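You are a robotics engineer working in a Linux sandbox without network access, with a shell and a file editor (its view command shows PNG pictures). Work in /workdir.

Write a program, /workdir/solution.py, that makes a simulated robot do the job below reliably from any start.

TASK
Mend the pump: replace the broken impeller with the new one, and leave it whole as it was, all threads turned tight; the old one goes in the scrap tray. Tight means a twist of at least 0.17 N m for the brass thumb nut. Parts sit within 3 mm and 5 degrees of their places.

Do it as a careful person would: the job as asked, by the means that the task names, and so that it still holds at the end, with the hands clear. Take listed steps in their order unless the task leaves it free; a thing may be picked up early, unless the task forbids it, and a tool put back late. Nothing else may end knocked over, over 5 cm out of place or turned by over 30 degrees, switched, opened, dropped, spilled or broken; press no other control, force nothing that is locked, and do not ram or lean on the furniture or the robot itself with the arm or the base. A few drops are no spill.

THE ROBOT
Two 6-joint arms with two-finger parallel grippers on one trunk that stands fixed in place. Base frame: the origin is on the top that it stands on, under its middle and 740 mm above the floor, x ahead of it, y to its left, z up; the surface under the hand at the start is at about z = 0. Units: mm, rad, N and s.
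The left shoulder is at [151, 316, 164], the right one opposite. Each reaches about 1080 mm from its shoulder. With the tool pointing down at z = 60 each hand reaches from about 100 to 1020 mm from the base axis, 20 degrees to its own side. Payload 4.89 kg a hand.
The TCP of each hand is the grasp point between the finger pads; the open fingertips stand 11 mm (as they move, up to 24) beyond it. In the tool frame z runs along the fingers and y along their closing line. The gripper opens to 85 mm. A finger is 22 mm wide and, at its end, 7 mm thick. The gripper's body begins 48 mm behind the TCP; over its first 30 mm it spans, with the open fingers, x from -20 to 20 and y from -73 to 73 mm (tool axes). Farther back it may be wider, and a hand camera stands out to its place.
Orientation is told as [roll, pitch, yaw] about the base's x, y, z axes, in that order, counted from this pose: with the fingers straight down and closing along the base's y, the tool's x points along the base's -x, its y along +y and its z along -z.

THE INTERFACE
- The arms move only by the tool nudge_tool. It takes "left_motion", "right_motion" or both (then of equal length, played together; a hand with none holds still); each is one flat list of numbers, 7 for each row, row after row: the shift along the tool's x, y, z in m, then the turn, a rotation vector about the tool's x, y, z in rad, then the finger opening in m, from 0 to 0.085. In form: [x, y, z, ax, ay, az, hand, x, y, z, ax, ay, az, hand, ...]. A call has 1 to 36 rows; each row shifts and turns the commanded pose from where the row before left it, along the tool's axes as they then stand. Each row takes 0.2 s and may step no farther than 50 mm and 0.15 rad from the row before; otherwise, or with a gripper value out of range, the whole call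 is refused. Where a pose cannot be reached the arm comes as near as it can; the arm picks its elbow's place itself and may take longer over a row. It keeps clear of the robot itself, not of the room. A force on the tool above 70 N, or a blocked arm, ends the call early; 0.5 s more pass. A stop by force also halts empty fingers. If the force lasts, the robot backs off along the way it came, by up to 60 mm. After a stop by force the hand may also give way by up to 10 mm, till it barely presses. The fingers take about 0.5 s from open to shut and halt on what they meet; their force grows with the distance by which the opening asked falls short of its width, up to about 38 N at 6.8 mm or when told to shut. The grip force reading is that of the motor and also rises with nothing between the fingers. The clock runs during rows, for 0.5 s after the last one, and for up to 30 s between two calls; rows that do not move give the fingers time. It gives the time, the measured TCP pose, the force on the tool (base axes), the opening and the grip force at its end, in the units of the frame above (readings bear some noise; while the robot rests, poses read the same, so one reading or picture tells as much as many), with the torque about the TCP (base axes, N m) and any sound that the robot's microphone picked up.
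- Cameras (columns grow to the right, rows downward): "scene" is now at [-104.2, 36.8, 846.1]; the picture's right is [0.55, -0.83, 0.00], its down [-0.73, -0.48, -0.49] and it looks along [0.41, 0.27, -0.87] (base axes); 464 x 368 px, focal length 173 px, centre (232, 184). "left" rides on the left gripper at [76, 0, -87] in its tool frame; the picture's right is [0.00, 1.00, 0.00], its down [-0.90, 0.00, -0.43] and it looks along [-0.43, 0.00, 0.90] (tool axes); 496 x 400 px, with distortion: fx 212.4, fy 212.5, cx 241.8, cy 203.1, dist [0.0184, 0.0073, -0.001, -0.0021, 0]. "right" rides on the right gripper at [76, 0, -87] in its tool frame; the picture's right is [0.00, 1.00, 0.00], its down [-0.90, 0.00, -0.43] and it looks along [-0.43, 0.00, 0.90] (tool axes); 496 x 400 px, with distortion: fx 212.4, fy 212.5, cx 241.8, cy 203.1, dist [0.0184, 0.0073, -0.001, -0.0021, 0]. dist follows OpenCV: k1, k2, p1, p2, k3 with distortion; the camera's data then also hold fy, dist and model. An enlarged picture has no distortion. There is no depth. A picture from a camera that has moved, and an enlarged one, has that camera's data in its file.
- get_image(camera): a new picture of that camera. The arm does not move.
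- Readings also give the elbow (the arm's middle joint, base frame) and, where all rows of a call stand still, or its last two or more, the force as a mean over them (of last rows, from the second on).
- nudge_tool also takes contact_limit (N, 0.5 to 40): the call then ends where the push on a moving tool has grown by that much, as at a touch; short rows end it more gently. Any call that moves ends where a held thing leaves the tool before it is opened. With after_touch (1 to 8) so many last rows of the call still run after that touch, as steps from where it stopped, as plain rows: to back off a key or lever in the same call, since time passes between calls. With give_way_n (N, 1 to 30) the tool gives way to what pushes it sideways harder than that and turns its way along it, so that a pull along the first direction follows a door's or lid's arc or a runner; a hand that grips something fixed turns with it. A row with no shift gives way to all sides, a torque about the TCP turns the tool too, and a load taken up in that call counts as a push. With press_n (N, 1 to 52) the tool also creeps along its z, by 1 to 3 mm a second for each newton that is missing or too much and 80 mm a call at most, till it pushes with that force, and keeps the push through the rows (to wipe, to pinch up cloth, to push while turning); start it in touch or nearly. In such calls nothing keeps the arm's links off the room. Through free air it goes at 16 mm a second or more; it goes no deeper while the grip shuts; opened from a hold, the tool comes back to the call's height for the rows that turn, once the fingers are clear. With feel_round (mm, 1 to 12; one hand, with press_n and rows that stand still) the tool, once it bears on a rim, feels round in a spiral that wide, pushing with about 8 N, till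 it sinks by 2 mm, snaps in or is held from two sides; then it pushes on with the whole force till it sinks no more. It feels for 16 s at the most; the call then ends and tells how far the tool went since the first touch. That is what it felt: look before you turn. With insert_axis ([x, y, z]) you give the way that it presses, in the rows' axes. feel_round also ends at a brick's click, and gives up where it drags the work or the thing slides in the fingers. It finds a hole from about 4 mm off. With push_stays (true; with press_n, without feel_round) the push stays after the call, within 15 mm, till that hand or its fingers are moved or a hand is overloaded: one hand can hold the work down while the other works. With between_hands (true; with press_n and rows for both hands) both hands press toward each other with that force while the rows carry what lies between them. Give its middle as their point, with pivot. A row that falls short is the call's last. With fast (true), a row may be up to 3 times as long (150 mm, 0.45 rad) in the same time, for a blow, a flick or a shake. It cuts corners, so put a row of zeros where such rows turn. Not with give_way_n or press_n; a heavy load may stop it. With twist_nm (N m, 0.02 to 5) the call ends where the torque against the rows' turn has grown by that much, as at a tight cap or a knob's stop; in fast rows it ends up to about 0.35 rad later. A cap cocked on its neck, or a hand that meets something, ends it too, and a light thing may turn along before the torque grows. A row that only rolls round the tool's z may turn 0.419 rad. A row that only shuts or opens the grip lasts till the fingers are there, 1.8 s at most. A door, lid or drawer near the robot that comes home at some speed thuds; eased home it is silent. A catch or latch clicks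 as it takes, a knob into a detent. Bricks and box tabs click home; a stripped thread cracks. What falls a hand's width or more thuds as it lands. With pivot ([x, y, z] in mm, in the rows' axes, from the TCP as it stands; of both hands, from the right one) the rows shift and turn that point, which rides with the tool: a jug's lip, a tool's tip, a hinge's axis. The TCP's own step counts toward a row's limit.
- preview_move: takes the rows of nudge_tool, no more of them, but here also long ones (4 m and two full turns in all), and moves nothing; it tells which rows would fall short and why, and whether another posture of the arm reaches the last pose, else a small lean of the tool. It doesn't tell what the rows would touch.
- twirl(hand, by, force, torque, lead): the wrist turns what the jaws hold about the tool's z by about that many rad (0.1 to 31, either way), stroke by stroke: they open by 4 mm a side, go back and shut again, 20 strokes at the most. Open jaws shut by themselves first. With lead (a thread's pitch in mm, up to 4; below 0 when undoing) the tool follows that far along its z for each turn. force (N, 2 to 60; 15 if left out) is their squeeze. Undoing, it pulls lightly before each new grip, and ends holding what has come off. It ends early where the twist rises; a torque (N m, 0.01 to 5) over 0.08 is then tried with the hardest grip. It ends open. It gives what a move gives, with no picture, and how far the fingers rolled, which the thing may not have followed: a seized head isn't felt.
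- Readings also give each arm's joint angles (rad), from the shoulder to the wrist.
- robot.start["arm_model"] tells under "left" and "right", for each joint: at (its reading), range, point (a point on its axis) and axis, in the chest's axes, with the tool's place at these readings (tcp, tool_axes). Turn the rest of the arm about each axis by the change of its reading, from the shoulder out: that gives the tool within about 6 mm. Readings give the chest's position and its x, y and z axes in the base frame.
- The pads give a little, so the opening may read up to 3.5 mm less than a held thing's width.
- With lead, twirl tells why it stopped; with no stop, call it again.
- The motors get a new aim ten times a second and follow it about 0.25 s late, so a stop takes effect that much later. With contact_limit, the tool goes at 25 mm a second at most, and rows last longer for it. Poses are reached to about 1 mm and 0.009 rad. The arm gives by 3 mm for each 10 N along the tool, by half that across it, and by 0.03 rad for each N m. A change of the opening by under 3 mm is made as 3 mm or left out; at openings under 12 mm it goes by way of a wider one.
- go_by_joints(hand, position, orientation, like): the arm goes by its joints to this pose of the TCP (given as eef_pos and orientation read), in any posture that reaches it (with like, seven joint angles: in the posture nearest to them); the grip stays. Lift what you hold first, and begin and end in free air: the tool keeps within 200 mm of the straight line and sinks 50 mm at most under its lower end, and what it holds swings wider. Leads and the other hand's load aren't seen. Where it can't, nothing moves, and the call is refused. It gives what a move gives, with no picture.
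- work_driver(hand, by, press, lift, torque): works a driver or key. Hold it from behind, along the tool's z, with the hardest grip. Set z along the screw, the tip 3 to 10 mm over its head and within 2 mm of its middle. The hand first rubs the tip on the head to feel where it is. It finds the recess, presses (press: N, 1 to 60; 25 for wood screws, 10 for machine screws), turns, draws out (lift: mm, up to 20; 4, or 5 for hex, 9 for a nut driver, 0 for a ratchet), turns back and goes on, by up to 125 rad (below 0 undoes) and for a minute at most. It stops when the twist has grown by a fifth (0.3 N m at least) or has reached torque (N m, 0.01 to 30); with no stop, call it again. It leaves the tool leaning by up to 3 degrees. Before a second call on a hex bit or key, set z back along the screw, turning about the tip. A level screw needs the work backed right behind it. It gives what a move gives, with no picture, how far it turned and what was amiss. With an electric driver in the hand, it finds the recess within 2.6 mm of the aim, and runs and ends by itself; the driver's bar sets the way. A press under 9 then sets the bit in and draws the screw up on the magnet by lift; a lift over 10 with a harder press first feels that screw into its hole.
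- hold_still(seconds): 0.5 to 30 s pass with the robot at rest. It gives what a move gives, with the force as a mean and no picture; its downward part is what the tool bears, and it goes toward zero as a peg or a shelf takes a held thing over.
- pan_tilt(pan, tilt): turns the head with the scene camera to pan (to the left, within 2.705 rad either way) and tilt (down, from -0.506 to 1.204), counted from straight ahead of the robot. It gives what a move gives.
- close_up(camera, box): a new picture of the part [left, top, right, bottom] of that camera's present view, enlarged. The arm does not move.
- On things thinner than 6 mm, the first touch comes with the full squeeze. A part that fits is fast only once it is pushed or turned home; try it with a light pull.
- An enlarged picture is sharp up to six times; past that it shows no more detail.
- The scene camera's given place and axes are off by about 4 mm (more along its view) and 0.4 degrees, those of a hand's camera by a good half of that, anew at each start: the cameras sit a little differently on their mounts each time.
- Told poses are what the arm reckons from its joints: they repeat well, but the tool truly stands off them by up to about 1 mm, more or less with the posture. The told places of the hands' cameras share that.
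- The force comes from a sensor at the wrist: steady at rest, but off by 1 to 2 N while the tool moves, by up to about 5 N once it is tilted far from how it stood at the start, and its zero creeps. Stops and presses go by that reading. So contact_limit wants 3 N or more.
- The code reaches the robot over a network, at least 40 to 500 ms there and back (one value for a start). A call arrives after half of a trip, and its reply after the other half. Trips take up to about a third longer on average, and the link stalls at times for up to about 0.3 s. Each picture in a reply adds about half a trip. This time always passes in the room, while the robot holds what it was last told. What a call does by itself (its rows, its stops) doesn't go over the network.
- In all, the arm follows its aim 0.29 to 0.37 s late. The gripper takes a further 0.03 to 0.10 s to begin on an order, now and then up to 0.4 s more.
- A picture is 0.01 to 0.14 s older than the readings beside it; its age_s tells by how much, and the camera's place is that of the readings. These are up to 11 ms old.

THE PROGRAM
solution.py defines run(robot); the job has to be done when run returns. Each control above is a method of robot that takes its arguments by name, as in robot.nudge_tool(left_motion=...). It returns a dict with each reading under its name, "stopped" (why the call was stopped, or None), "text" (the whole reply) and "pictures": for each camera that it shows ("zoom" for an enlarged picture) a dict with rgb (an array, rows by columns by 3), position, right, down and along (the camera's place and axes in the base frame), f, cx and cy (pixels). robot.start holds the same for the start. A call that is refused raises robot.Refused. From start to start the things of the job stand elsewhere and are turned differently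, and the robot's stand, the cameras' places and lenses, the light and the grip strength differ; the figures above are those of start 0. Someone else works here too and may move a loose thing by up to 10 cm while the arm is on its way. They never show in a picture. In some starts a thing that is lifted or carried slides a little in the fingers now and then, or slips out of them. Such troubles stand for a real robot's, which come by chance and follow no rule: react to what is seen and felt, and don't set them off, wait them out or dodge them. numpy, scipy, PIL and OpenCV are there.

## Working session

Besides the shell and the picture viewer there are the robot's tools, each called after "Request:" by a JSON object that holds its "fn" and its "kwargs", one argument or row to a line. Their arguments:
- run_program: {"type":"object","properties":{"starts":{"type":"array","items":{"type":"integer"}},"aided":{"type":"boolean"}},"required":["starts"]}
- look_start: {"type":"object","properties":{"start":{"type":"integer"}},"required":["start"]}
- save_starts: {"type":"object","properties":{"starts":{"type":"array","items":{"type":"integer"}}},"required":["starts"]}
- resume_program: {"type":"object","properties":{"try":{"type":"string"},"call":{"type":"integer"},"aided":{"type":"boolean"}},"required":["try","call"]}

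Start 0 reads:
t: 0.0
left_eef_pos: [452.7, 587.4, 307.0]
left_orientation: [0.0, 0.002, -0.002]
left_contact_force: [0.2, -0.4, 0.3]
left_wrist_torque: [0.06, 0.03, 0.0]
left_opening: 85.2
left_grasp_force: 0.1
left_joint angles: [-0.721, -0.201, 0.0, 1.852, 1.648, 1.573, -0.724]
left_elbow: [1.0, 359.1, 580.0]
right_eef_pos: [386.9, 33.6, 316.0]
right_orientation: [0.0, 0.0, 0.0]
right_contact_force: [0.0, -0.1, -0.1]
right_wrist_torque: [0.01, -0.01, 0.0]
right_opening: 85.2
right_grasp_force: 0.0
right_joint angles: [0.703, 0.122, 0.0, 1.52, 1.642, 1.571, 0.703]
right_elbow: [95.0, -380.9, 585.9]
chest position: [-0.1, -0.0, 164.2]
chest axes: [[1.0, 0.0002, 0.0], [-0.0002, 1.0, 0.0], [0.0, 0.0, 1.0]]
head pan, tilt: [0.585, 1.054]
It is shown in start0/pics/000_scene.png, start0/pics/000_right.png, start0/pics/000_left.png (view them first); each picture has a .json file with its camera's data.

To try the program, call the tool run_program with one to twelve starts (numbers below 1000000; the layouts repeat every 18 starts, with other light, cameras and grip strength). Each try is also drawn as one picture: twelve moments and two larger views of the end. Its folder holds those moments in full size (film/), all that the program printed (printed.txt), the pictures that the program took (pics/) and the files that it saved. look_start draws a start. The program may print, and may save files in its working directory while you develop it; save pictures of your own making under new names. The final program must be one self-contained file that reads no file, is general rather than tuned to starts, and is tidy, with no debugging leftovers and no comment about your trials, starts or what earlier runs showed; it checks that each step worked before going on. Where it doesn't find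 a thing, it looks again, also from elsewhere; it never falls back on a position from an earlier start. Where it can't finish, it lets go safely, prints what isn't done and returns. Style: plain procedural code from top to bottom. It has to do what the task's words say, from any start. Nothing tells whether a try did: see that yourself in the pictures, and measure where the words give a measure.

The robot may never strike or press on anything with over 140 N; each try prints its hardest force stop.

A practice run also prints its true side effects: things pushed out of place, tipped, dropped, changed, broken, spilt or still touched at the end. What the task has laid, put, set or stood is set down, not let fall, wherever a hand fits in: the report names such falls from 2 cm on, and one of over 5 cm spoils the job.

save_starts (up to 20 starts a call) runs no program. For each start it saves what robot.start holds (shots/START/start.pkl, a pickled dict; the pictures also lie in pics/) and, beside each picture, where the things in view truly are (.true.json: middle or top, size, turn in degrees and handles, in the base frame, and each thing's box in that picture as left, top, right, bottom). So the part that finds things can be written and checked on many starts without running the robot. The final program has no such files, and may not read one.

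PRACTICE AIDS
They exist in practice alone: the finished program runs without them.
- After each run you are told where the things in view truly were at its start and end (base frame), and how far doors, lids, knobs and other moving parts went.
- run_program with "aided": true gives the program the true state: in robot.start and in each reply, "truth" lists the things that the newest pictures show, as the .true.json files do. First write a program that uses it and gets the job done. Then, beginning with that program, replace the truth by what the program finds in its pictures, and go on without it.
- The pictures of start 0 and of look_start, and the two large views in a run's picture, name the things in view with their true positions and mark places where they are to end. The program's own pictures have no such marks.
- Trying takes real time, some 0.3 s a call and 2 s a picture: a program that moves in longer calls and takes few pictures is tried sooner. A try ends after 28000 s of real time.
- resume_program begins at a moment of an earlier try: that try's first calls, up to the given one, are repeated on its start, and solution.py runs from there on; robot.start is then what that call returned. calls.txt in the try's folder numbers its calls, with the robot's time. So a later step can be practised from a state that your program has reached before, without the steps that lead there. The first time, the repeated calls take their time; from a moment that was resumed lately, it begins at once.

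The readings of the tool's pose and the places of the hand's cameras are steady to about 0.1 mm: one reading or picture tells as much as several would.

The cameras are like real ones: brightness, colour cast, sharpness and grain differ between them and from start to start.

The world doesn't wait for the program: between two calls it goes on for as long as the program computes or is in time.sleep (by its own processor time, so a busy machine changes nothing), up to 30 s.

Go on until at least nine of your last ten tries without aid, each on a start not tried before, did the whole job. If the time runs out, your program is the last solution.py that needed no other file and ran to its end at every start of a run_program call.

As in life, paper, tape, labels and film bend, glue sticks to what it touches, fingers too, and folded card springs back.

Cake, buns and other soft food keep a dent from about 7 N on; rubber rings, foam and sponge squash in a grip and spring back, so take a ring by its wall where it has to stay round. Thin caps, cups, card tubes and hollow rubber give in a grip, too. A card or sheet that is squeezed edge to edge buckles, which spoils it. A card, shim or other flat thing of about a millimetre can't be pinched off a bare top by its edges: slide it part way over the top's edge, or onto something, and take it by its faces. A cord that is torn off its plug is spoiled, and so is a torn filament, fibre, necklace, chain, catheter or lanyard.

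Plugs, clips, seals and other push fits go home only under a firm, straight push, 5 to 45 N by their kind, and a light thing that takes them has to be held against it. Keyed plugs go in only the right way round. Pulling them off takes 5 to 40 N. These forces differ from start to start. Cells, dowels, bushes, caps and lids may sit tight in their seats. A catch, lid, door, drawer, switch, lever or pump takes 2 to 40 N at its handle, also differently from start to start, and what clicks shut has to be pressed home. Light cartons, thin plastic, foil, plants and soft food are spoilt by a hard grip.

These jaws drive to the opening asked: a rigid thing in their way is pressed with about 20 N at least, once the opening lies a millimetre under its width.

```bash
cd /workdir; ls -laR . | head -50; cat start0/pics/*.json; nproc; free -g; python3 -c "import cv2, scipy, numpy, sys; print(cv2.__version__, scipy.__version__, numpy.__version__, sys.version)"
```

```text
.:
total 16
drwxr-xr-x  4 agent agent 4096 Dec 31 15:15 .
drwxr-xr-x 22 root  root  4096 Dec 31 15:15 ..
drwxr-xr-x  2 agent agent 4096 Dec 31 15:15 pics
drwxr-xr-x  3 agent agent 4096 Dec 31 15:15 start0

./pics:
total 8
drwxr-xr-x 2 agent agent 4096 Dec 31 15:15 .
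drwxr-xr-x 4 agent agent 4096 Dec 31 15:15 ..

./start0:
total 12
drwxr-xr-x 3 agent agent 4096 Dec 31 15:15 .
drwxr-xr-x 4 agent agent 4096 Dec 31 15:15 ..
drwxr-xr-x 2 agent agent 4096 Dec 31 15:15 pics

./start0/pics:
total 804
drwxr-xr-x 2 agent agent   4096 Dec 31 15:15 .
drwxr-xr-x 3 agent agent   4096 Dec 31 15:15 ..
-rw-r--r-- 1 agent agent    272 Jan  1  1970 000_left.json
-rw-r--r-- 1 agent agent 275821 Jan  1  1970 000_left.png
-rw-r--r-- 1 agent agent    270 Jan  1  1970 000_right.json
-rw-r--r-- 1 agent agent 267778 Jan  1  1970 000_right.png
-rw-r--r-- 1 agent agent    195 Jan  1  1970 000_scene.json
-rw-r--r-- 1 agent agent 253086 Jan  1  1970 000_scene.png
{"position": [377.0, 588.5, 394.9], "right": [0.0019, 1.0, -0.0027], "down": [0.9033, -0.0005, 0.4292], "along": [0.4292, -0.0033, -0.9033], "f": 212.4, "cx": 241.8, "cy": 203.1, "fy": 212.5, "dist": [0.0184, 0.0073, -0.001, -0.0021, 0], "model": "radial", "age_s": 0.029}{"position": [311.1, 33.6, 403.0], "right": [-0.0001, 1.0, -0.0018], "down": [0.9025, 0.0008, 0.4308], "along": [0.4308, -0.0016, -0.9025], "f": 212.4, "cx": 241.8, "cy": 203.1, "fy": 212.5, "dist": [0.0184, 0.0073, -0.001, -0.0021, 0], "model": "radial", "age_s": 0.03}{"position": [-104.2, 36.8, 846.1], "right": [0.5514, -0.8343, 0.0], "down": [-0.7251, -0.4793, -0.4944], "along": [0.4125, 0.2726, -0.8692], "f": 173.0, "cx": 232.0, "cy": 184.0, "age_s": 0.026}2
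               total        used        free      shared  buff/cache   available
Mem:               3           0           3           0           0           3
Swap:              0           0           0
4.12.0 1.16.1 2.3.5 3.13.15 (main, Aug  5 2026, 12:25:43) [GCC 15.3.0]
```

View /workdir/start0/pics/000_scene.png

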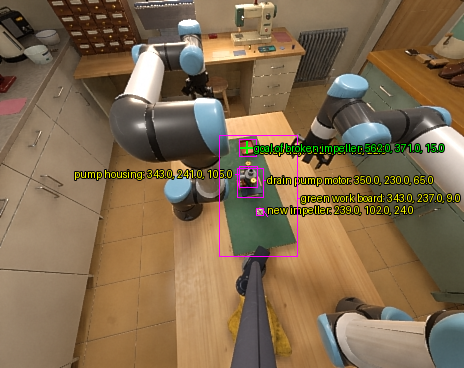

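View /workdir/start0/pics/000_right.png

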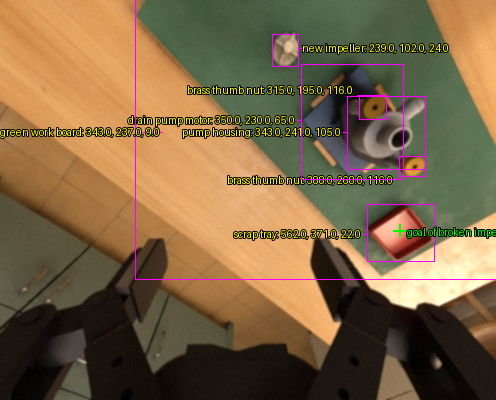

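View /workdir/start0/pics/000_left.png

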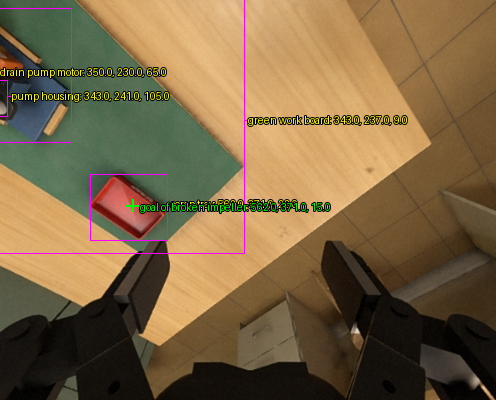

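Request:
{"fn": "save_starts", "kwargs": {
  "starts": [0,1,2,3,4,5,6,7,8,9,10,11,12,13,14,15,16,17]
}}

```text
shots/0: start.pkl, pics/000_scene.true.json, pics/000_right.true.json, pics/000_left.true.json
shots/1: start.pkl, pics/000_scene.true.json, pics/000_right.true.json, pics/000_left.true.json
shots/2: start.pkl, pics/000_scene.true.json, pics/000_right.true.json, pics/000_left.true.json
shots/3: start.pkl, pics/000_scene.true.json, pics/000_right.true.json, pics/000_left.true.json
shots/4: start.pkl, pics/000_scene.true.json, pics/000_right.true.json, pics/000_left.true.json
shots/5: start.pkl, pics/000_scene.true.json, pics/000_right.true.json, pics/000_left.true.json
shots/6: start.pkl, pics/000_scene.true.json, pics/000_right.true.json, pics/000_left.true.json
shots/7: start.pkl, pics/000_scene.true.json, pics/000_right.true.json, pics/000_left.true.json
shots/8: start.pkl, pics/000_scene.true.json, pics/000_right.true.json, pics/000_left.true.json
shots/9: start.pkl, pics/000_scene.true.json, pics/000_right.true.json, pics/000_left.true.json
shots/10: start.pkl, pics/000_scene.true.json, pics/000_right.true.json, pics/000_left.true.json
shots/11: start.pkl, pics/000_scene.true.json, pics/000_right.true.json, pics/000_left.true.json
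shots/12: start.pkl, pics/000_scene.true.json, pics/000_right.true.json, pics/000_left.true.json
shots/13: start.pkl, pics/000_scene.true.json, pics/000_right.true.json, pics/000_left.true.json
shots/14: start.pkl, pics/000_scene.true.json, pics/000_right.true.json, pics/000_left.true.json
shots/15: start.pkl, pics/000_scene.true.json, pics/000_right.true.json, pics/000_left.true.json
shots/16: start.pkl, pics/000_scene.true.json, pics/000_right.true.json, pics/000_left.true.json
shots/17: start.pkl, pics/000_scene.true.json, pics/000_right.true.json, pics/000_left.true.json
```

```bash
cd /workdir; ls -R shots/0; cat shots/0/pics/*.true.json; python3 -c "
import pickle
s=pickle.load(open('shots/0/start.pkl','rb'))
for k,v in s.items():
    if k=='pictures':
        for c,p in v.items():
            print(c,{a:(b if a!='rgb' else b.shape) for a,b in p.items()})
    else: print(k,repr(v))
"
```

```text
shots/0:
pics
start.pkl

shots/0/pics:
000_left.json
000_left.png
000_left.true.json
000_right.json
000_right.png
000_right.true.json
000_scene.json
000_scene.png
000_scene.true.json
{"time_s": 0.0, "things": [{"name": "pump housing", "centre": [343.0, 241.0, 105.0], "size": [121.0, 86.0, 61.0], "yaw": -135.0, "tilt": 0, "foot_top_z": [74.0, 135.0], "box": [-24, 80, 7, 116]}, {"name": "new impeller", "centre": [239.0, 102.0, 24.0], "size": [38.0, 38.0, 26.0], "yaw": 151.0, "tilt": 0, "foot_top_z": [11.0, 37.0]}, {"name": "brass thumb nut", "centre": [388.0, 268.0, 116.0], "size": [25.0, 25.0, 17.0], "yaw": -135.0, "tilt": 0, "foot_top_z": [108.0, 125.0]}, {"name": "brass thumb nut", "centre": [315.0, 195.0, 116.0], "size": [25.0, 25.0, 17.0], "yaw": -135.0, "tilt": 0, "foot_top_z": [108.0, 125.0]}, {"name": "pump scrap", "top": [562.0, 371.0, 15.0], "size": [104.0, 79.0],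 "yaw": -135.0}, {"name": "drain pump motor", "centre": [350.0, 230.0, 65.0], "size": [150.0, 110.0, 107.0], "yaw": -135.0, "tilt": 0, "foot_top_z": [11.0, 118.0], "box": [-30, 8, 71, 142]}, {"name": "green work board", "centre": [343.0, 237.0, 9.0], "size": [700.0, 300.0, 18.0], "yaw": -135.0, "tilt": 0, "foot_top_z": [0.0, 18.0], "box": [-32, -14, 244, 253]}, {"name": "scrap tray", "centre": [562.0, 371.0, 22.0], "size": [110.0, 85.0, 22.0], "yaw": -135.0, "tilt": 0, "foot_top_z": [11.0, 33.0], "box": [90, 174, 167, 240]}]}{"time_s": 0.0, "things": [{"name": "pump housing", "centre": [343.0, 241.0, 105.0], "size": [121.0, 86.0, 61.0], "yaw": -135.0, "tilt": 0, "foot_top_z": [74.0, 135.0], "box": [347, 96, 425, 169]}, {"name": "new impeller", "centre": [239.0, 102.0, 24.0], "size": [38.0, 38.0, 26.0], "yaw": 151.0, "tilt": 0, "foot_top_z": [11.0, 37.0], "box": [272, 34, 298, 66]}, {"name": "brass thumb nut", "centre": [388.0, 268.0, 116.0], "size": [25.0, 25.0, 17.0], "yaw": -135.0, "tilt": 0, "foot_top_z": [108.0, 125.0], "box": [399, 156, 425, 176]}, {"name": "brass thumb nut", "centre": [315.0, 195.0, 116.0], "size": [25.0, 25.0, 17.0], "yaw": -135.0, "tilt": 0, "foot_top_z": [108.0, 125.0], "box": [359, 95, 386, 119]}, {"name": "pump scrap", "top": [562.0, 371.0, 15.0], "size": [104.0, 79.0], "yaw": -135.0}, {"name": "drain pump motor", "centre": [350.0, 230.0, 65.0], "size": [150.0, 110.0, 107.0], "yaw": -135.0, "tilt": 0, "foot_top_z": [11.0, 118.0], "box": [301, 64, 403, 179]}, {"name": "green work board", "centre": [343.0, 237.0, 9.0], "size": [700.0, 300.0, 18.0], "yaw": -135.0, "tilt": 0, "foot_top_z": [0.0, 18.0], "box": [135, -12, 511, 279]}, {"name": "scrap tray", "centre": [562.0, 371.0, 22.0], "size": [110.0, 85.0, 22.0], "yaw": -135.0, "tilt": 0, "foot_top_z":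 [11.0, 33.0], "box": [367, 204, 434, 261]}]}{"time_s": 0.0, "things": [{"name": "pump housing", "centre": [343.0, 241.0, 105.0], "size": [121.0, 86.0, 61.0], "yaw": -135.0, "tilt": 0, "foot_top_z": [74.0, 135.0], "box": [239, 166, 257, 187]}, {"name": "new impeller", "centre": [239.0, 102.0, 24.0], "size": [38.0, 38.0, 26.0], "yaw": 151.0, "tilt": 0, "foot_top_z": [11.0, 37.0], "box": [256, 208, 263, 215]}, {"name": "brass thumb nut", "centre": [388.0, 268.0, 116.0], "size": [25.0, 25.0, 17.0], "yaw": -135.0, "tilt": 0, "foot_top_z": [108.0, 125.0]}, {"name": "brass thumb nut", "centre": [315.0, 195.0, 116.0], "size": [25.0, 25.0, 17.0], "yaw": -135.0, "tilt": 0, "foot_top_z": [108.0, 125.0]}, {"name": "pump scrap", "top": [562.0, 371.0, 15.0], "size": [104.0, 79.0], "yaw": -135.0}, {"name": "drain pump motor", "centre": [350.0, 230.0, 65.0], "size": [150.0, 110.0, 107.0], "yaw": -135.0, "tilt": 0, "foot_top_z": [11.0, 118.0], "box": [237, 168, 263, 197]}, {"name": "green work board", "centre": [343.0, 237.0, 9.0], "size": [700.0, 300.0, 18.0], "yaw": -135.0, "tilt": 0, "foot_top_z": [0.0, 18.0], "box": [219, 135, 297, 256]}, {"name": "scrap tray", "centre": [562.0, 371.0, 22.0], "size": [110.0, 85.0, 22.0], "yaw": -135.0, "tilt": 0, "foot_top_z": [11.0, 33.0], "box": [239, 139, 256, 156]}]}stopped None
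text 't: 0.0\nleft_eef_pos: [452.7, 587.4, 307.0]\nleft_orientation: [0.0, 0.002, -0.002]\nleft_contact_force: [0.2, -0.4, 0.3]\nleft_wrist_torque: [0.06, 0.03, 0.0]\nleft_opening: 85.2\nleft_grasp_force: 0.1\nleft_joint angles: [-0.721, -0.201, 0.0, 1.852, 1.648, 1.573, -0.724]\nleft_elbow: [1.0, 359.1, 580.0]\nright_eef_pos: [386.9, 33.6, 316.0]\nright_orientation: [0.0, 0.0, 0.0]\nright_contact_force: [0.0, -0.1, -0.1]\nright_wrist_torque: [0.01, -0.01, 0.0]\nright_opening: 85.2\nright_grasp_force: 0.0\nright_joint angles: [0.703, 0.122, 0.0, 1.52, 1.642, 1.571, 0.703]\nright_elbow: [95.0, -380.9, 585.9]\nchest position: [-0.1, -0.0, 164.2]\nchest axes: [[1.0, 0.0002, 0.0], [-0.0002, 1.0, 0.0], [0.0, 0.0, 1.0]]\nhead pan, tilt: [0.585, 1.054]'
t 0.0
left_eef_pos [452.7, 587.4, 307.0]
left_orientation [0.0, 0.002, -0.002]
left_contact_force [0.2, -0.4, 0.3]
left_wrist_torque [0.06, 0.03, 0.0]
left_opening 85.2
left_grasp_force 0.1
left_joint angles [-0.721, -0.201, 0.0, 1.852, 1.648, 1.573, -0.724]
left_elbow [1.0, 359.1, 580.0]
right_eef_pos [386.9, 33.6, 316.0]
right_orientation [0.0, 0.0, 0.0]
right_contact_force [0.0, -0.1, -0.1]
right_wrist_torque [0.01, -0.01, 0.0]
right_opening 85.2
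right_grasp_force 0.0
right_joint angles [0.703, 0.122, 0.0, 1.52, 1.642, 1.571, 0.703]
right_elbow [95.0, -380.9, 585.9]
chest position [-0.1, -0.0, 164.2]
chest axes [[1.0, 0.0002, 0.0], [-0.0002, 1.0, 0.0], [0.0, 0.0, 1.0]]
head pan, tilt [0.585, 1.054]
scene {'position': array([-104.2,   36.8,  846.1]), 'right': array([ 0.5514, -0.8343,  0.    ]), 'down': array([-0.7251, -0.4793, -0.4944]), 'along': array([ 0.4125,  0.2726, -0.8692]), 'f': 173.0, 'cx': 232.0, 'cy': 184.0, 'age_s': 0.026, 'rgb': (368, 464, 3)}
right {'position': array([311.1,  33.6, 403. ]), 'right': array([-1.0e-04,  1.0e+00, -1.8e-03]), 'down': array([9.025e-01, 8.000e-04, 4.308e-01]), 'along': array([ 0.4308, -0.0016, -0.9025]), 'f': 212.4, 'cx': 241.8, 'cy': 203.1, 'fy': 212.5, 'dist': array([ 0.0184,  0.0073, -0.001 , -0.0021,  0.    ]), 'model': 'radial', 'age_s': 0.03, 'rgb': (400, 496, 3)}
left {'position': array([377. , 588.5, 394.9]), 'right': array([ 0.0019,  1.    , -0.0027]), 'down': array([ 9.033e-01, -5.000e-04,  4.292e-01]), 'along': array([ 0.4292, -0.0033, -0.9033]), 'f': 212.4, 'cx': 241.8, 'cy': 203.1, 'fy': 212.5, 'dist': array([ 0.0184,  0.0073, -0.001 , -0.0021,  0.    ]), 'model': 'radial', 'age_s': 0.029, 'rgb': (400, 496, 3)}
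arm_model {'left': {'at': [-0.72152, -0.20106, 0.00017, 1.85145, 1.64811, 1.57202, -0.72361], 'range': [[-2.96706, 2.96706], [-1.65806, 1.95477], [0.0, 0.0], [0.03491, 2.86234], [-1.15192, 4.76475], [-2.96706, 2.96706], [-3.05433, 3.05433]], 'point': [[60.0, 420.0, 0.0], [151.1, 316.4, 0.0], [151.1, 316.4, 0.0], [0.9, 358.7, 416.5], [294.3, 616.8, 385.3], [378.2, 521.4, 385.3], [453.0, 587.4, 285.1]], 'axis': [[0.0, 0.0, -1.0], [-0.6605, 0.7508, 0.0], [0.0, 0.0, 0.0], [-0.6605, 0.7508, 0.0], [0.6605, -0.7508, 0.0], [0.7508, 0.6605, -0.0023], [0.0025, 0.0006, 1.0]], 'slides': [False, False, False, False, False, False, False], 'tcp': [452.6, 587.3, 143.0], 'tool_axes': [[-1.0, 0.0022, 0.0025], [0.0022, 1.0, -0.0006], [-0.0025, -0.0006, -1.0]]}, 'right': {'at': [0.70389, 0.12217, 0.0, 1.52001, 1.64218, 1.5701, 0.70407], 'range': [[-2.96706, 2.96706], [-1.65806, 1.95477], [0.0, 0.0], [0.03491, 2.86234], [-1.15192, 4.76475], [-2.96706, 2.96706], [-3.05433, 3.05433]], 'point': [[60.0, -420.0, 0.0], [-29.3, -314.8, 0.0], [-29.3, -314.8, 0.0], [94.9, -381.2, 421.9], [393.0, -128.1, 393.9], [310.8, -31.3, 393.9], [387.0, 33.5, 294.0]], 'axis': [[0.0, 0.0, 1.0], [-0.6472, 0.7623, 0.0], [0.0, 0.0, 0.0], [-0.6472, 0.7623, 0.0], [0.6472, -0.7623, 0.0], [-0.7623, -0.6472, -0.0001], [-0.0004, 0.0005, -1.0]], 'slides': [False, False, False, False, False, False, False], 'tcp': [386.9, 33.6, 151.9], 'tool_axes': [[-1.0, 0.0001, 0.0004], [0.0001, 1.0, 0.0005], [-0.0004, 0.0005, -1.0]]}}
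```

```bash
cd /workdir; cat > survey.py <<'E'
import pickle, json, numpy as np, cv2
ims=[]
for s in range(18):
    st=pickle.load(open(f'shots/{s}/start.pkl','rb'))
    th=json.load(open(f'shots/{s}/pics/000_scene.true.json'))['things']
    print('---',s,'L',st['left_eef_pos'],st['left_orientation'],'R',st['right_eef_pos'],st['right_orientation'],'head',st['head pan, tilt'], 'scene', st['pictures']['scene']['position'], st['pictures']['scene']['f'], st['pictures']['left']['f'])
    for t in th:
        print('   ',t['name'],t.get('centre',t.get('top')),t['size'],t['yaw'],t.get('foot_top_z'))
E
python3 survey.py
```

```text
--- 0 L [452.7, 587.4, 307.0] [0.0, 0.002, -0.002] R [386.9, 33.6, 316.0] [0.0, 0.0, 0.0] head [0.585, 1.054] scene [-104.2   36.8  846.1] 173.0 212.4
    pump housing [343.0, 241.0, 105.0] [121.0, 86.0, 61.0] -135.0 [74.0, 135.0]
    new impeller [239.0, 102.0, 24.0] [38.0, 38.0, 26.0] 151.0 [11.0, 37.0]
    brass thumb nut [388.0, 268.0, 116.0] [25.0, 25.0, 17.0] -135.0 [108.0, 125.0]
    brass thumb nut [315.0, 195.0, 116.0] [25.0, 25.0, 17.0] -135.0 [108.0, 125.0]
    pump scrap [562.0, 371.0, 15.0] [104.0, 79.0] -135.0 None
    drain pump motor [350.0, 230.0, 65.0] [150.0, 110.0, 107.0] -135.0 [11.0, 118.0]
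    green work board [343.0, 237.0, 9.0] [700.0, 300.0, 18.0] -135.0 [0.0, 18.0]
    scrap tray [562.0, 371.0, 22.0] [110.0, 85.0, 22.0] -135.0 [11.0, 33.0]
--- 1 L [406.3, 551.2, 372.1] [0.0, 0.0, 0.0] R [384.1, 61.0, 324.4] [0.0, -0.002, 0.0] head [0.78, 0.82] scene [-102.9   56.6  863.3] 217.4 212.4
    pump housing [343.0, 241.0, 105.0] [121.0, 86.0, 61.0] -135.0 [74.0, 135.0]
    new impeller [465.0, 212.0, 24.0] [38.0, 38.0, 26.0] -156.0 [11.0, 37.0]
    brass thumb nut [388.0, 268.0, 116.0] [25.0, 25.0, 17.0] -135.0 [108.0, 125.0]
    brass thumb nut [315.0, 195.0, 116.0] [25.0, 25.0, 17.0] -135.0 [108.0, 125.0]
    pump scrap [562.0, 371.0, 15.0] [104.0, 79.0] -135.0 None
    drain pump motor [350.0, 230.0, 65.0] [150.0, 110.0, 107.0] -135.0 [11.0, 118.0]
    green work board [343.0, 237.0, 9.0] [700.0, 300.0, 18.0] -135.0 [0.0, 18.0]
    scrap tray [562.0, 371.0, 22.0] [110.0, 85.0, 22.0] -135.0 [11.0, 33.0]
--- 2 L [425.4, 448.9, 349.6] [0.0, -0.004, 0.0] R [465.7, 92.4, 284.9] [0.0, -0.002, 0.0] head [0.546, 1.117] scene [-106.6   32.4  841.9] 180.7 212.4
    pump housing [343.0, 241.0, 105.0] [121.0, 86.0, 61.0] -135.0 [74.0, 135.0]
    new impeller [235.0, 21.0, 24.0] [38.0, 38.0, 26.0] -75.0 [11.0, 37.0]
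    brass thumb nut [388.0, 268.0, 116.0] [25.0, 25.0, 17.0] -135.0 [108.0, 125.0]
    brass thumb nut [315.0, 195.0, 116.0] [25.0, 25.0, 17.0] -135.0 [108.0, 125.0]
    pump scrap [562.0, 371.0, 15.0] [104.0, 79.0] -135.0 None
    drain pump motor [350.0, 230.0, 65.0] [150.0, 110.0, 107.0] -135.0 [11.0, 118.0]
    green work board [343.0, 237.0, 9.0] [700.0, 300.0, 18.0] -135.0 [0.0, 18.0]
    scrap tray [562.0, 371.0, 22.0] [110.0, 85.0, 22.0] -135.0 [11.0, 33.0]
--- 3 L [403.1, 482.6, 332.2] [-0.002, 0.002, 0.0] R [386.4, 40.4, 345.1] [0.0, 0.0, 0.0] head [0.812, 0.881] scene [-106.8   56.   858.5] 206.5 212.4
    pump housing [343.0, 311.0, 105.0] [121.0, 86.0, 61.0] -135.0 [74.0, 135.0]
    new impeller [223.0, 200.0, 24.0] [38.0, 38.0, 26.0] 57.0 [11.0, 37.0]
    brass thumb nut [388.0, 339.0, 116.0] [25.0, 25.0, 17.0] -135.0 [108.0, 125.0]
    brass thumb nut [315.0, 266.0, 116.0] [25.0, 25.0, 17.0] -135.0 [108.0, 125.0]
    pump scrap [562.0, 442.0, 15.0] [104.0, 79.0] -135.0 None
    drain pump motor [350.0, 301.0, 65.0] [150.0, 110.0, 107.0] -135.0 [11.0, 118.0]
    scrap tray [562.0, 442.0, 22.0] [110.0, 85.0, 22.0] -135.0 [11.0, 33.0]
    green work board [343.0, 308.0, 9.0] [700.0, 300.0, 18.0] -135.0 [0.0, 18.0]
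--- 4 L [433.5, 571.6, 311.4] [0.0, 0.0, 0.0] R [385.1, 48.9, 359.4] [0.0, 0.0, 0.0] head [0.351, 0.958] scene [-91.5  25.1 852.7] 232.8 212.4
    pump housing [343.0, 241.0, 105.0] [121.0, 86.0, 61.0] -135.0 [74.0, 135.0]
    new impeller [383.0, 99.0, 24.0] [38.0, 38.0, 26.0] 24.0 [11.0, 37.0]
    brass thumb nut [388.0, 268.0, 116.0] [25.0, 25.0, 17.0] -135.0 [108.0, 125.0]
    brass thumb nut [315.0, 195.0, 116.0] [25.0, 25.0, 17.0] -135.0 [108.0, 125.0]
    pump scrap [562.0, 371.0, 15.0] [104.0, 79.0] -135.0 None
    drain pump motor [350.0, 230.0, 65.0] [150.0, 110.0, 107.0] -135.0 [11.0, 118.0]
    scrap tray [562.0, 371.0, 22.0] [110.0, 85.0, 22.0] -135.0 [11.0, 33.0]
    green work board [343.0, 237.0, 9.0] [700.0, 300.0, 18.0] -135.0 [0.0, 18.0]
--- 5 L [373.0, 529.1, 356.6] [0.002, -0.002, 0.0] R [467.3, 83.4, 348.4] [0.0, 0.0, 0.0] head [0.4, 0.988] scene [-94.5  27.7 850.6] 199.0 212.4
    pump housing [343.0, 241.0, 105.0] [121.0, 86.0, 61.0] -135.0 [74.0, 135.0]
    new impeller [294.0, 102.0, 24.0] [38.0, 38.0, 26.0] 145.0 [11.0, 37.0]
    brass thumb nut [388.0, 268.0, 116.0] [25.0, 25.0, 17.0] -135.0 [108.0, 125.0]
    brass thumb nut [315.0, 195.0, 116.0] [25.0, 25.0, 17.0] -135.0 [108.0, 125.0]
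    pump scrap [562.0, 371.0, 15.0] [104.0, 79.0] -135.0 None
    drain pump motor [350.0, 230.0, 65.0] [150.0, 110.0, 107.0] -135.0 [11.0, 118.0]
    green work board [343.0, 237.0, 9.0] [700.0, 300.0, 18.0] -135.0 [0.0, 18.0]
    scrap tray [562.0, 371.0, 22.0] [110.0, 85.0, 22.0] -135.0 [11.0, 33.0]
--- 6 L [435.8, 654.8, 339.0] [0.0, 0.0, 0.0] R [386.5, 43.2, 365.0] [0.0, -0.002, 0.002] head [0.752, 0.876] scene [-103.4   53.1  858.9] 193.9 212.4
    pump housing [343.0, 241.0, 105.0] [121.0, 86.0, 61.0] -135.0 [74.0, 135.0]
    new impeller [412.0, 127.0, 24.0] [38.0, 38.0, 26.0] 29.0 [11.0, 37.0]
    brass thumb nut [388.0, 268.0, 116.0] [25.0, 25.0, 17.0] -135.0 [108.0, 125.0]
    brass thumb nut [315.0, 195.0, 116.0] [25.0, 25.0, 17.0] -135.0 [108.0, 125.0]
    pump scrap [562.0, 371.0, 15.0] [104.0, 79.0] -135.0 None
    drain pump motor [350.0, 230.0, 65.0] [150.0, 110.0, 107.0] -135.0 [11.0, 118.0]
    green work board [343.0, 237.0, 9.0] [700.0, 300.0, 18.0] -135.0 [0.0, 18.0]
    scrap tray [562.0, 371.0, 22.0] [110.0, 85.0, 22.0] -135.0 [11.0, 33.0]
--- 7 L [408.0, 561.4, 340.3] [0.0, 0.0, 0.0] R [474.2, 20.1, 299.4] [0.0, 0.0, 0.0] head [0.419, 1.023] scene [-97.   28.  848.2] 174.0 212.4
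    pump housing [343.0, 241.0, 105.0] [121.0, 86.0, 61.0] -135.0 [74.0, 135.0]
    new impeller [277.0, 25.0, 24.0] [38.0, 38.0, 26.0] -170.0 [11.0, 37.0]
    brass thumb nut [388.0, 268.0, 116.0] [25.0, 25.0, 17.0] -135.0 [108.0, 125.0]
    brass thumb nut [315.0, 195.0, 116.0] [25.0, 25.0, 17.0] -135.0 [108.0, 125.0]
    pump scrap [562.0, 371.0, 15.0] [104.0, 79.0] -135.0 None
    drain pump motor [350.0, 230.0, 65.0] [150.0, 110.0, 107.0] -135.0 [11.0, 118.0]
    green work board [343.0, 237.0, 9.0] [700.0, 300.0, 18.0] -135.0 [0.0, 18.0]
    scrap tray [562.0, 371.0, 22.0] [110.0, 85.0, 22.0] -135.0 [11.0, 33.0]
--- 8 L [429.0, 467.5, 304.3] [0.0, 0.0, -0.002] R [387.5, 24.6, 355.7] [0.0, 0.0, 0.0] head [0.271, 1.023] scene [-93.7  18.3 848.1] 238.1 212.4
    pump housing [343.0, 241.0, 105.0] [121.0, 86.0, 61.0] -135.0 [74.0, 135.0]
    new impeller [240.0, 113.0, 24.0] [38.0, 38.0, 26.0] -172.0 [11.0, 37.0]
    brass thumb nut [388.0, 268.0, 116.0] [25.0, 25.0, 17.0] -135.0 [108.0, 125.0]
    brass thumb nut [315.0, 195.0, 116.0] [25.0, 25.0, 17.0] -135.0 [108.0, 125.0]
    pump scrap [562.0, 371.0, 15.0] [104.0, 79.0] -135.0 None
    scrap tray [562.0, 371.0, 22.0] [110.0, 85.0, 22.0] -135.0 [11.0, 33.0]
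    drain pump motor [350.0, 230.0, 65.0] [150.0, 110.0, 107.0] -135.0 [11.0, 118.0]
    green work board [343.0, 237.0, 9.0] [700.0, 300.0, 18.0] -135.0 [0.0, 18.0]
--- 9 L [462.2, 527.0, 384.0] [0.0, 0.0, 0.0] R [382.3, 69.2, 376.2] [0.0, 0.0, 0.0] head [0.833, 1.154] scene [-119.8   44.3  839.7] 198.7 212.4
    pump housing [343.0, 311.0, 105.0] [121.0, 86.0, 61.0] -135.0 [74.0, 135.0]
    new impeller [281.0, 95.0, 24.0] [38.0, 38.0, 26.0] -116.0 [11.0, 37.0]
    brass thumb nut [388.0, 339.0, 116.0] [25.0, 25.0, 17.0] -135.0 [108.0, 125.0]
    brass thumb nut [315.0, 266.0, 116.0] [25.0, 25.0, 17.0] -135.0 [108.0, 125.0]
    pump scrap [562.0, 442.0, 15.0] [104.0, 79.0] -135.0 None
    scrap tray [562.0, 442.0, 22.0] [110.0, 85.0, 22.0] -135.0 [11.0, 33.0]
    drain pump motor [350.0, 301.0, 65.0] [150.0, 110.0, 107.0] -135.0 [11.0, 118.0]
    green work board [343.0, 308.0, 9.0] [700.0, 300.0, 18.0] -135.0 [0.0, 18.0]
--- 10 L [469.6, 520.7, 313.0] [0.0, 0.0, 0.0] R [474.5, 10.4, 337.0] [0.0, 0.0, 0.0] head [0.265, 1.0] scene [-92.1  18.4 849.8] 232.2 212.4
    pump housing [343.0, 241.0, 105.0] [121.0, 86.0, 61.0] -135.0 [74.0, 135.0]
    new impeller [292.0, 62.0, 24.0] [38.0, 38.0, 26.0] 79.0 [11.0, 37.0]
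    brass thumb nut [388.0, 268.0, 116.0] [25.0, 25.0, 17.0] -135.0 [108.0, 125.0]
    brass thumb nut [315.0, 195.0, 116.0] [25.0, 25.0, 17.0] -135.0 [108.0, 125.0]
    pump scrap [562.0, 371.0, 15.0] [104.0, 79.0] -135.0 None
    scrap tray [562.0, 371.0, 22.0] [110.0, 85.0, 22.0] -135.0 [11.0, 33.0]
    drain pump motor [350.0, 230.0, 65.0] [150.0, 110.0, 107.0] -135.0 [11.0, 118.0]
    green work board [343.0, 237.0, 9.0] [700.0, 300.0, 18.0] -135.0 [0.0, 18.0]
--- 11 L [428.0, 487.2, 317.3] [0.0, -0.002, 0.002] R [472.8, 41.1, 290.6] [0.0, 0.0, 0.0] head [0.243, 0.969] scene [-89.8  17.3 852. ] 177.4 212.4
    pump housing [343.0, 241.0, 105.0] [121.0, 86.0, 61.0] -135.0 [74.0, 135.0]
    new impeller [390.0, 120.0, 24.0] [38.0, 38.0, 26.0] -18.0 [11.0, 37.0]
    brass thumb nut [388.0, 268.0, 116.0] [25.0, 25.0, 17.0] -135.0 [108.0, 125.0]
    brass thumb nut [315.0, 195.0, 116.0] [25.0, 25.0, 17.0] -135.0 [108.0, 125.0]
    pump scrap [562.0, 371.0, 15.0] [104.0, 79.0] -135.0 None
    drain pump motor [350.0, 230.0, 65.0] [150.0, 110.0, 107.0] -135.0 [11.0, 118.0]
    scrap tray [562.0, 371.0, 22.0] [110.0, 85.0, 22.0] -135.0 [11.0, 33.0]
    green work board [343.0, 237.0, 9.0] [700.0, 300.0, 18.0] -135.0 [0.0, 18.0]
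--- 12 L [486.2, 565.8, 294.0] [0.0, -0.002, 0.002] R [387.0, 28.5, 363.2] [0.0, 0.0, 0.002] head [0.494, 0.881] scene [-92.   36.7 858.5] 223.1 212.4
    pump housing [343.0, 241.0, 105.0] [121.0, 86.0, 61.0] -135.0 [74.0, 135.0]
    new impeller [334.0, 36.0, 24.0] [38.0, 38.0, 26.0] 125.0 [11.0, 37.0]
    brass thumb nut [388.0, 268.0, 116.0] [25.0, 25.0, 17.0] -135.0 [108.0, 125.0]
    brass thumb nut [315.0, 195.0, 116.0] [25.0, 25.0, 17.0] -135.0 [108.0, 125.0]
    pump scrap [562.0, 371.0, 15.0] [104.0, 79.0] -135.0 None
    scrap tray [562.0, 371.0, 22.0] [110.0, 85.0, 22.0] -135.0 [11.0, 33.0]
    drain pump motor [350.0, 230.0, 65.0] [150.0, 110.0, 107.0] -135.0 [11.0, 118.0]
    green work board [343.0, 237.0, 9.0] [700.0, 300.0, 18.0] -135.0 [0.0, 18.0]
--- 13 L [412.1, 566.4, 339.8] [0.002, 0.0, 0.002] R [470.9, 56.1, 279.6] [0.0, 0.002, 0.002] head [0.393, 1.03] scene [-96.9  26.2 847.6] 190.5 212.4
    pump housing [343.0, 241.0, 105.0] [121.0, 86.0, 61.0] -135.0 [74.0, 135.0]
    new impeller [335.0, 35.0, 24.0] [38.0, 38.0, 26.0] -91.0 [11.0, 37.0]
    brass thumb nut [388.0, 268.0, 116.0] [25.0, 25.0, 17.0] -135.0 [108.0, 125.0]
    brass thumb nut [315.0, 195.0, 116.0] [25.0, 25.0, 17.0] -135.0 [108.0, 125.0]
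    pump scrap [562.0, 371.0, 15.0] [104.0, 79.0] -135.0 None
    drain pump motor [350.0, 230.0, 65.0] [150.0, 110.0, 107.0] -135.0 [11.0, 118.0]
    green work board [343.0, 237.0, 9.0] [700.0, 300.0, 18.0] -135.0 [0.0, 18.0]
    scrap tray [562.0, 371.0, 22.0] [110.0, 85.0, 22.0] -135.0 [11.0, 33.0]
--- 14 L [457.9, 624.8, 367.8] [0.002, 0.002, 0.0] R [387.1, 30.8, 354.8] [0.0, 0.0, 0.0] head [0.723, 0.946] scene [-104.9   48.7  853.6] 173.9 212.4
    pump housing [343.0, 241.0, 105.0] [121.0, 86.0, 61.0] -135.0 [74.0, 135.0]
    new impeller [286.0, 45.0, 24.0] [38.0, 38.0, 26.0] 54.0 [11.0, 37.0]
    brass thumb nut [388.0, 268.0, 116.0] [25.0, 25.0, 17.0] -135.0 [108.0, 125.0]
    brass thumb nut [315.0, 195.0, 116.0] [25.0, 25.0, 17.0] -135.0 [108.0, 125.0]
    pump scrap [562.0, 371.0, 15.0] [104.0, 79.0] -135.0 None
    drain pump motor [350.0, 230.0, 65.0] [150.0, 110.0, 107.0] -135.0 [11.0, 118.0]
    green work board [343.0, 237.0, 9.0] [700.0, 300.0, 18.0] -135.0 [0.0, 18.0]
    scrap tray [562.0, 371.0, 22.0] [110.0, 85.0, 22.0] -135.0 [11.0, 33.0]
--- 15 L [315.1, 788.3, 350.6] [0.0, 0.0, 0.0] R [561.0, 4.2, 303.9] [0.0, 0.0, 0.0] head [0.583, 0.967] scene [-99.5  39.8 852. ] 210.3 212.4
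    pump housing [343.0, 311.0, 105.0] [121.0, 86.0, 61.0] -135.0 [74.0, 135.0]
    new impeller [257.0, 227.0, 24.0] [38.0, 38.0, 26.0] 50.0 [11.0, 37.0]
    brass thumb nut [315.0, 266.0, 116.0] [25.0, 25.0, 17.0] -135.0 [108.0, 125.0]
    pump scrap [562.0, 442.0, 15.0] [104.0, 79.0] -135.0 None
--- 16 L [391.2, 528.1, 298.2] [0.0, 0.0, 0.001] R [386.9, 38.1, 361.0] [0.002, 0.0, 0.002] head [0.311, 0.977] scene [-91.7  22.  851.3] 227.3 212.4
    pump housing [343.0, 241.0, 105.0] [121.0, 86.0, 61.0] -135.0 [74.0, 135.0]
    new impeller [325.0, 30.0, 24.0] [38.0, 38.0, 26.0] -79.0 [11.0, 37.0]
    brass thumb nut [388.0, 268.0, 116.0] [25.0, 25.0, 17.0] -135.0 [108.0, 125.0]
    brass thumb nut [315.0, 195.0, 116.0] [25.0, 25.0, 17.0] -135.0 [108.0, 125.0]
    pump scrap [562.0, 371.0, 15.0] [104.0, 79.0] -135.0 None
    scrap tray [562.0, 371.0, 22.0] [110.0, 85.0, 22.0] -135.0 [11.0, 33.0]
    drain pump motor [350.0, 230.0, 65.0] [150.0, 110.0, 107.0] -135.0 [11.0, 118.0]
    green work board [343.0, 237.0, 9.0] [700.0, 300.0, 18.0] -135.0 [0.0, 18.0]
--- 17 L [509.6, 602.2, 299.8] [0.0, 0.0, 0.0] R [387.9, 11.0, 377.3] [0.002, -0.001, 0.002] head [0.206, 0.878] scene [-84.1  15.8 858.8] 217.0 212.4
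    pump housing [307.0, 276.0, 105.0] [121.0, 86.0, 61.0] -135.0 [74.0, 135.0]
    new impeller [234.0, 159.0, 24.0] [38.0, 38.0, 26.0] 138.0 [11.0, 37.0]
    brass thumb nut [353.0, 303.0, 116.0] [25.0, 25.0, 17.0] -135.0 [108.0, 125.0]
    brass thumb nut [280.0, 231.0, 116.0] [25.0, 25.0, 17.0] -135.0 [108.0, 125.0]
    pump scrap [527.0, 407.0, 15.0] [104.0, 79.0] -135.0 None
    scrap tray [527.0, 407.0, 22.0] [110.0, 85.0, 22.0] -135.0 [11.0, 33.0]
    drain pump motor [315.0, 265.0, 65.0] [150.0, 110.0, 107.0] -135.0 [11.0, 118.0]
```

```bash
cd /workdir; cat > mont.py <<'E'
import pickle, json, numpy as np, cv2
for cam,fn in (('scene','m_scene.png'),('right','m_right.png'),('left','m_left.png')):
    ims=[]
    for s in range(18):
        st=pickle.load(open(f'shots/{s}/start.pkl','rb'))
        im=st['pictures'][cam]['rgb'][:,:,::-1].copy()
        im=cv2.resize(im,(400,320),interpolation=cv2.INTER_AREA)
        cv2.putText(im,str(s),(5,20),0,0.7,(0,255,255),2)
        ims.append(im)
    ims+= [np.zeros_like(ims[0])]*2
    cv2.imwrite('pics/'+fn,np.vstack([np.hstack(ims[i*5:i*5+5]) for i in range(4)]))
E
python3 mont.py
```

```text
(no output)
```

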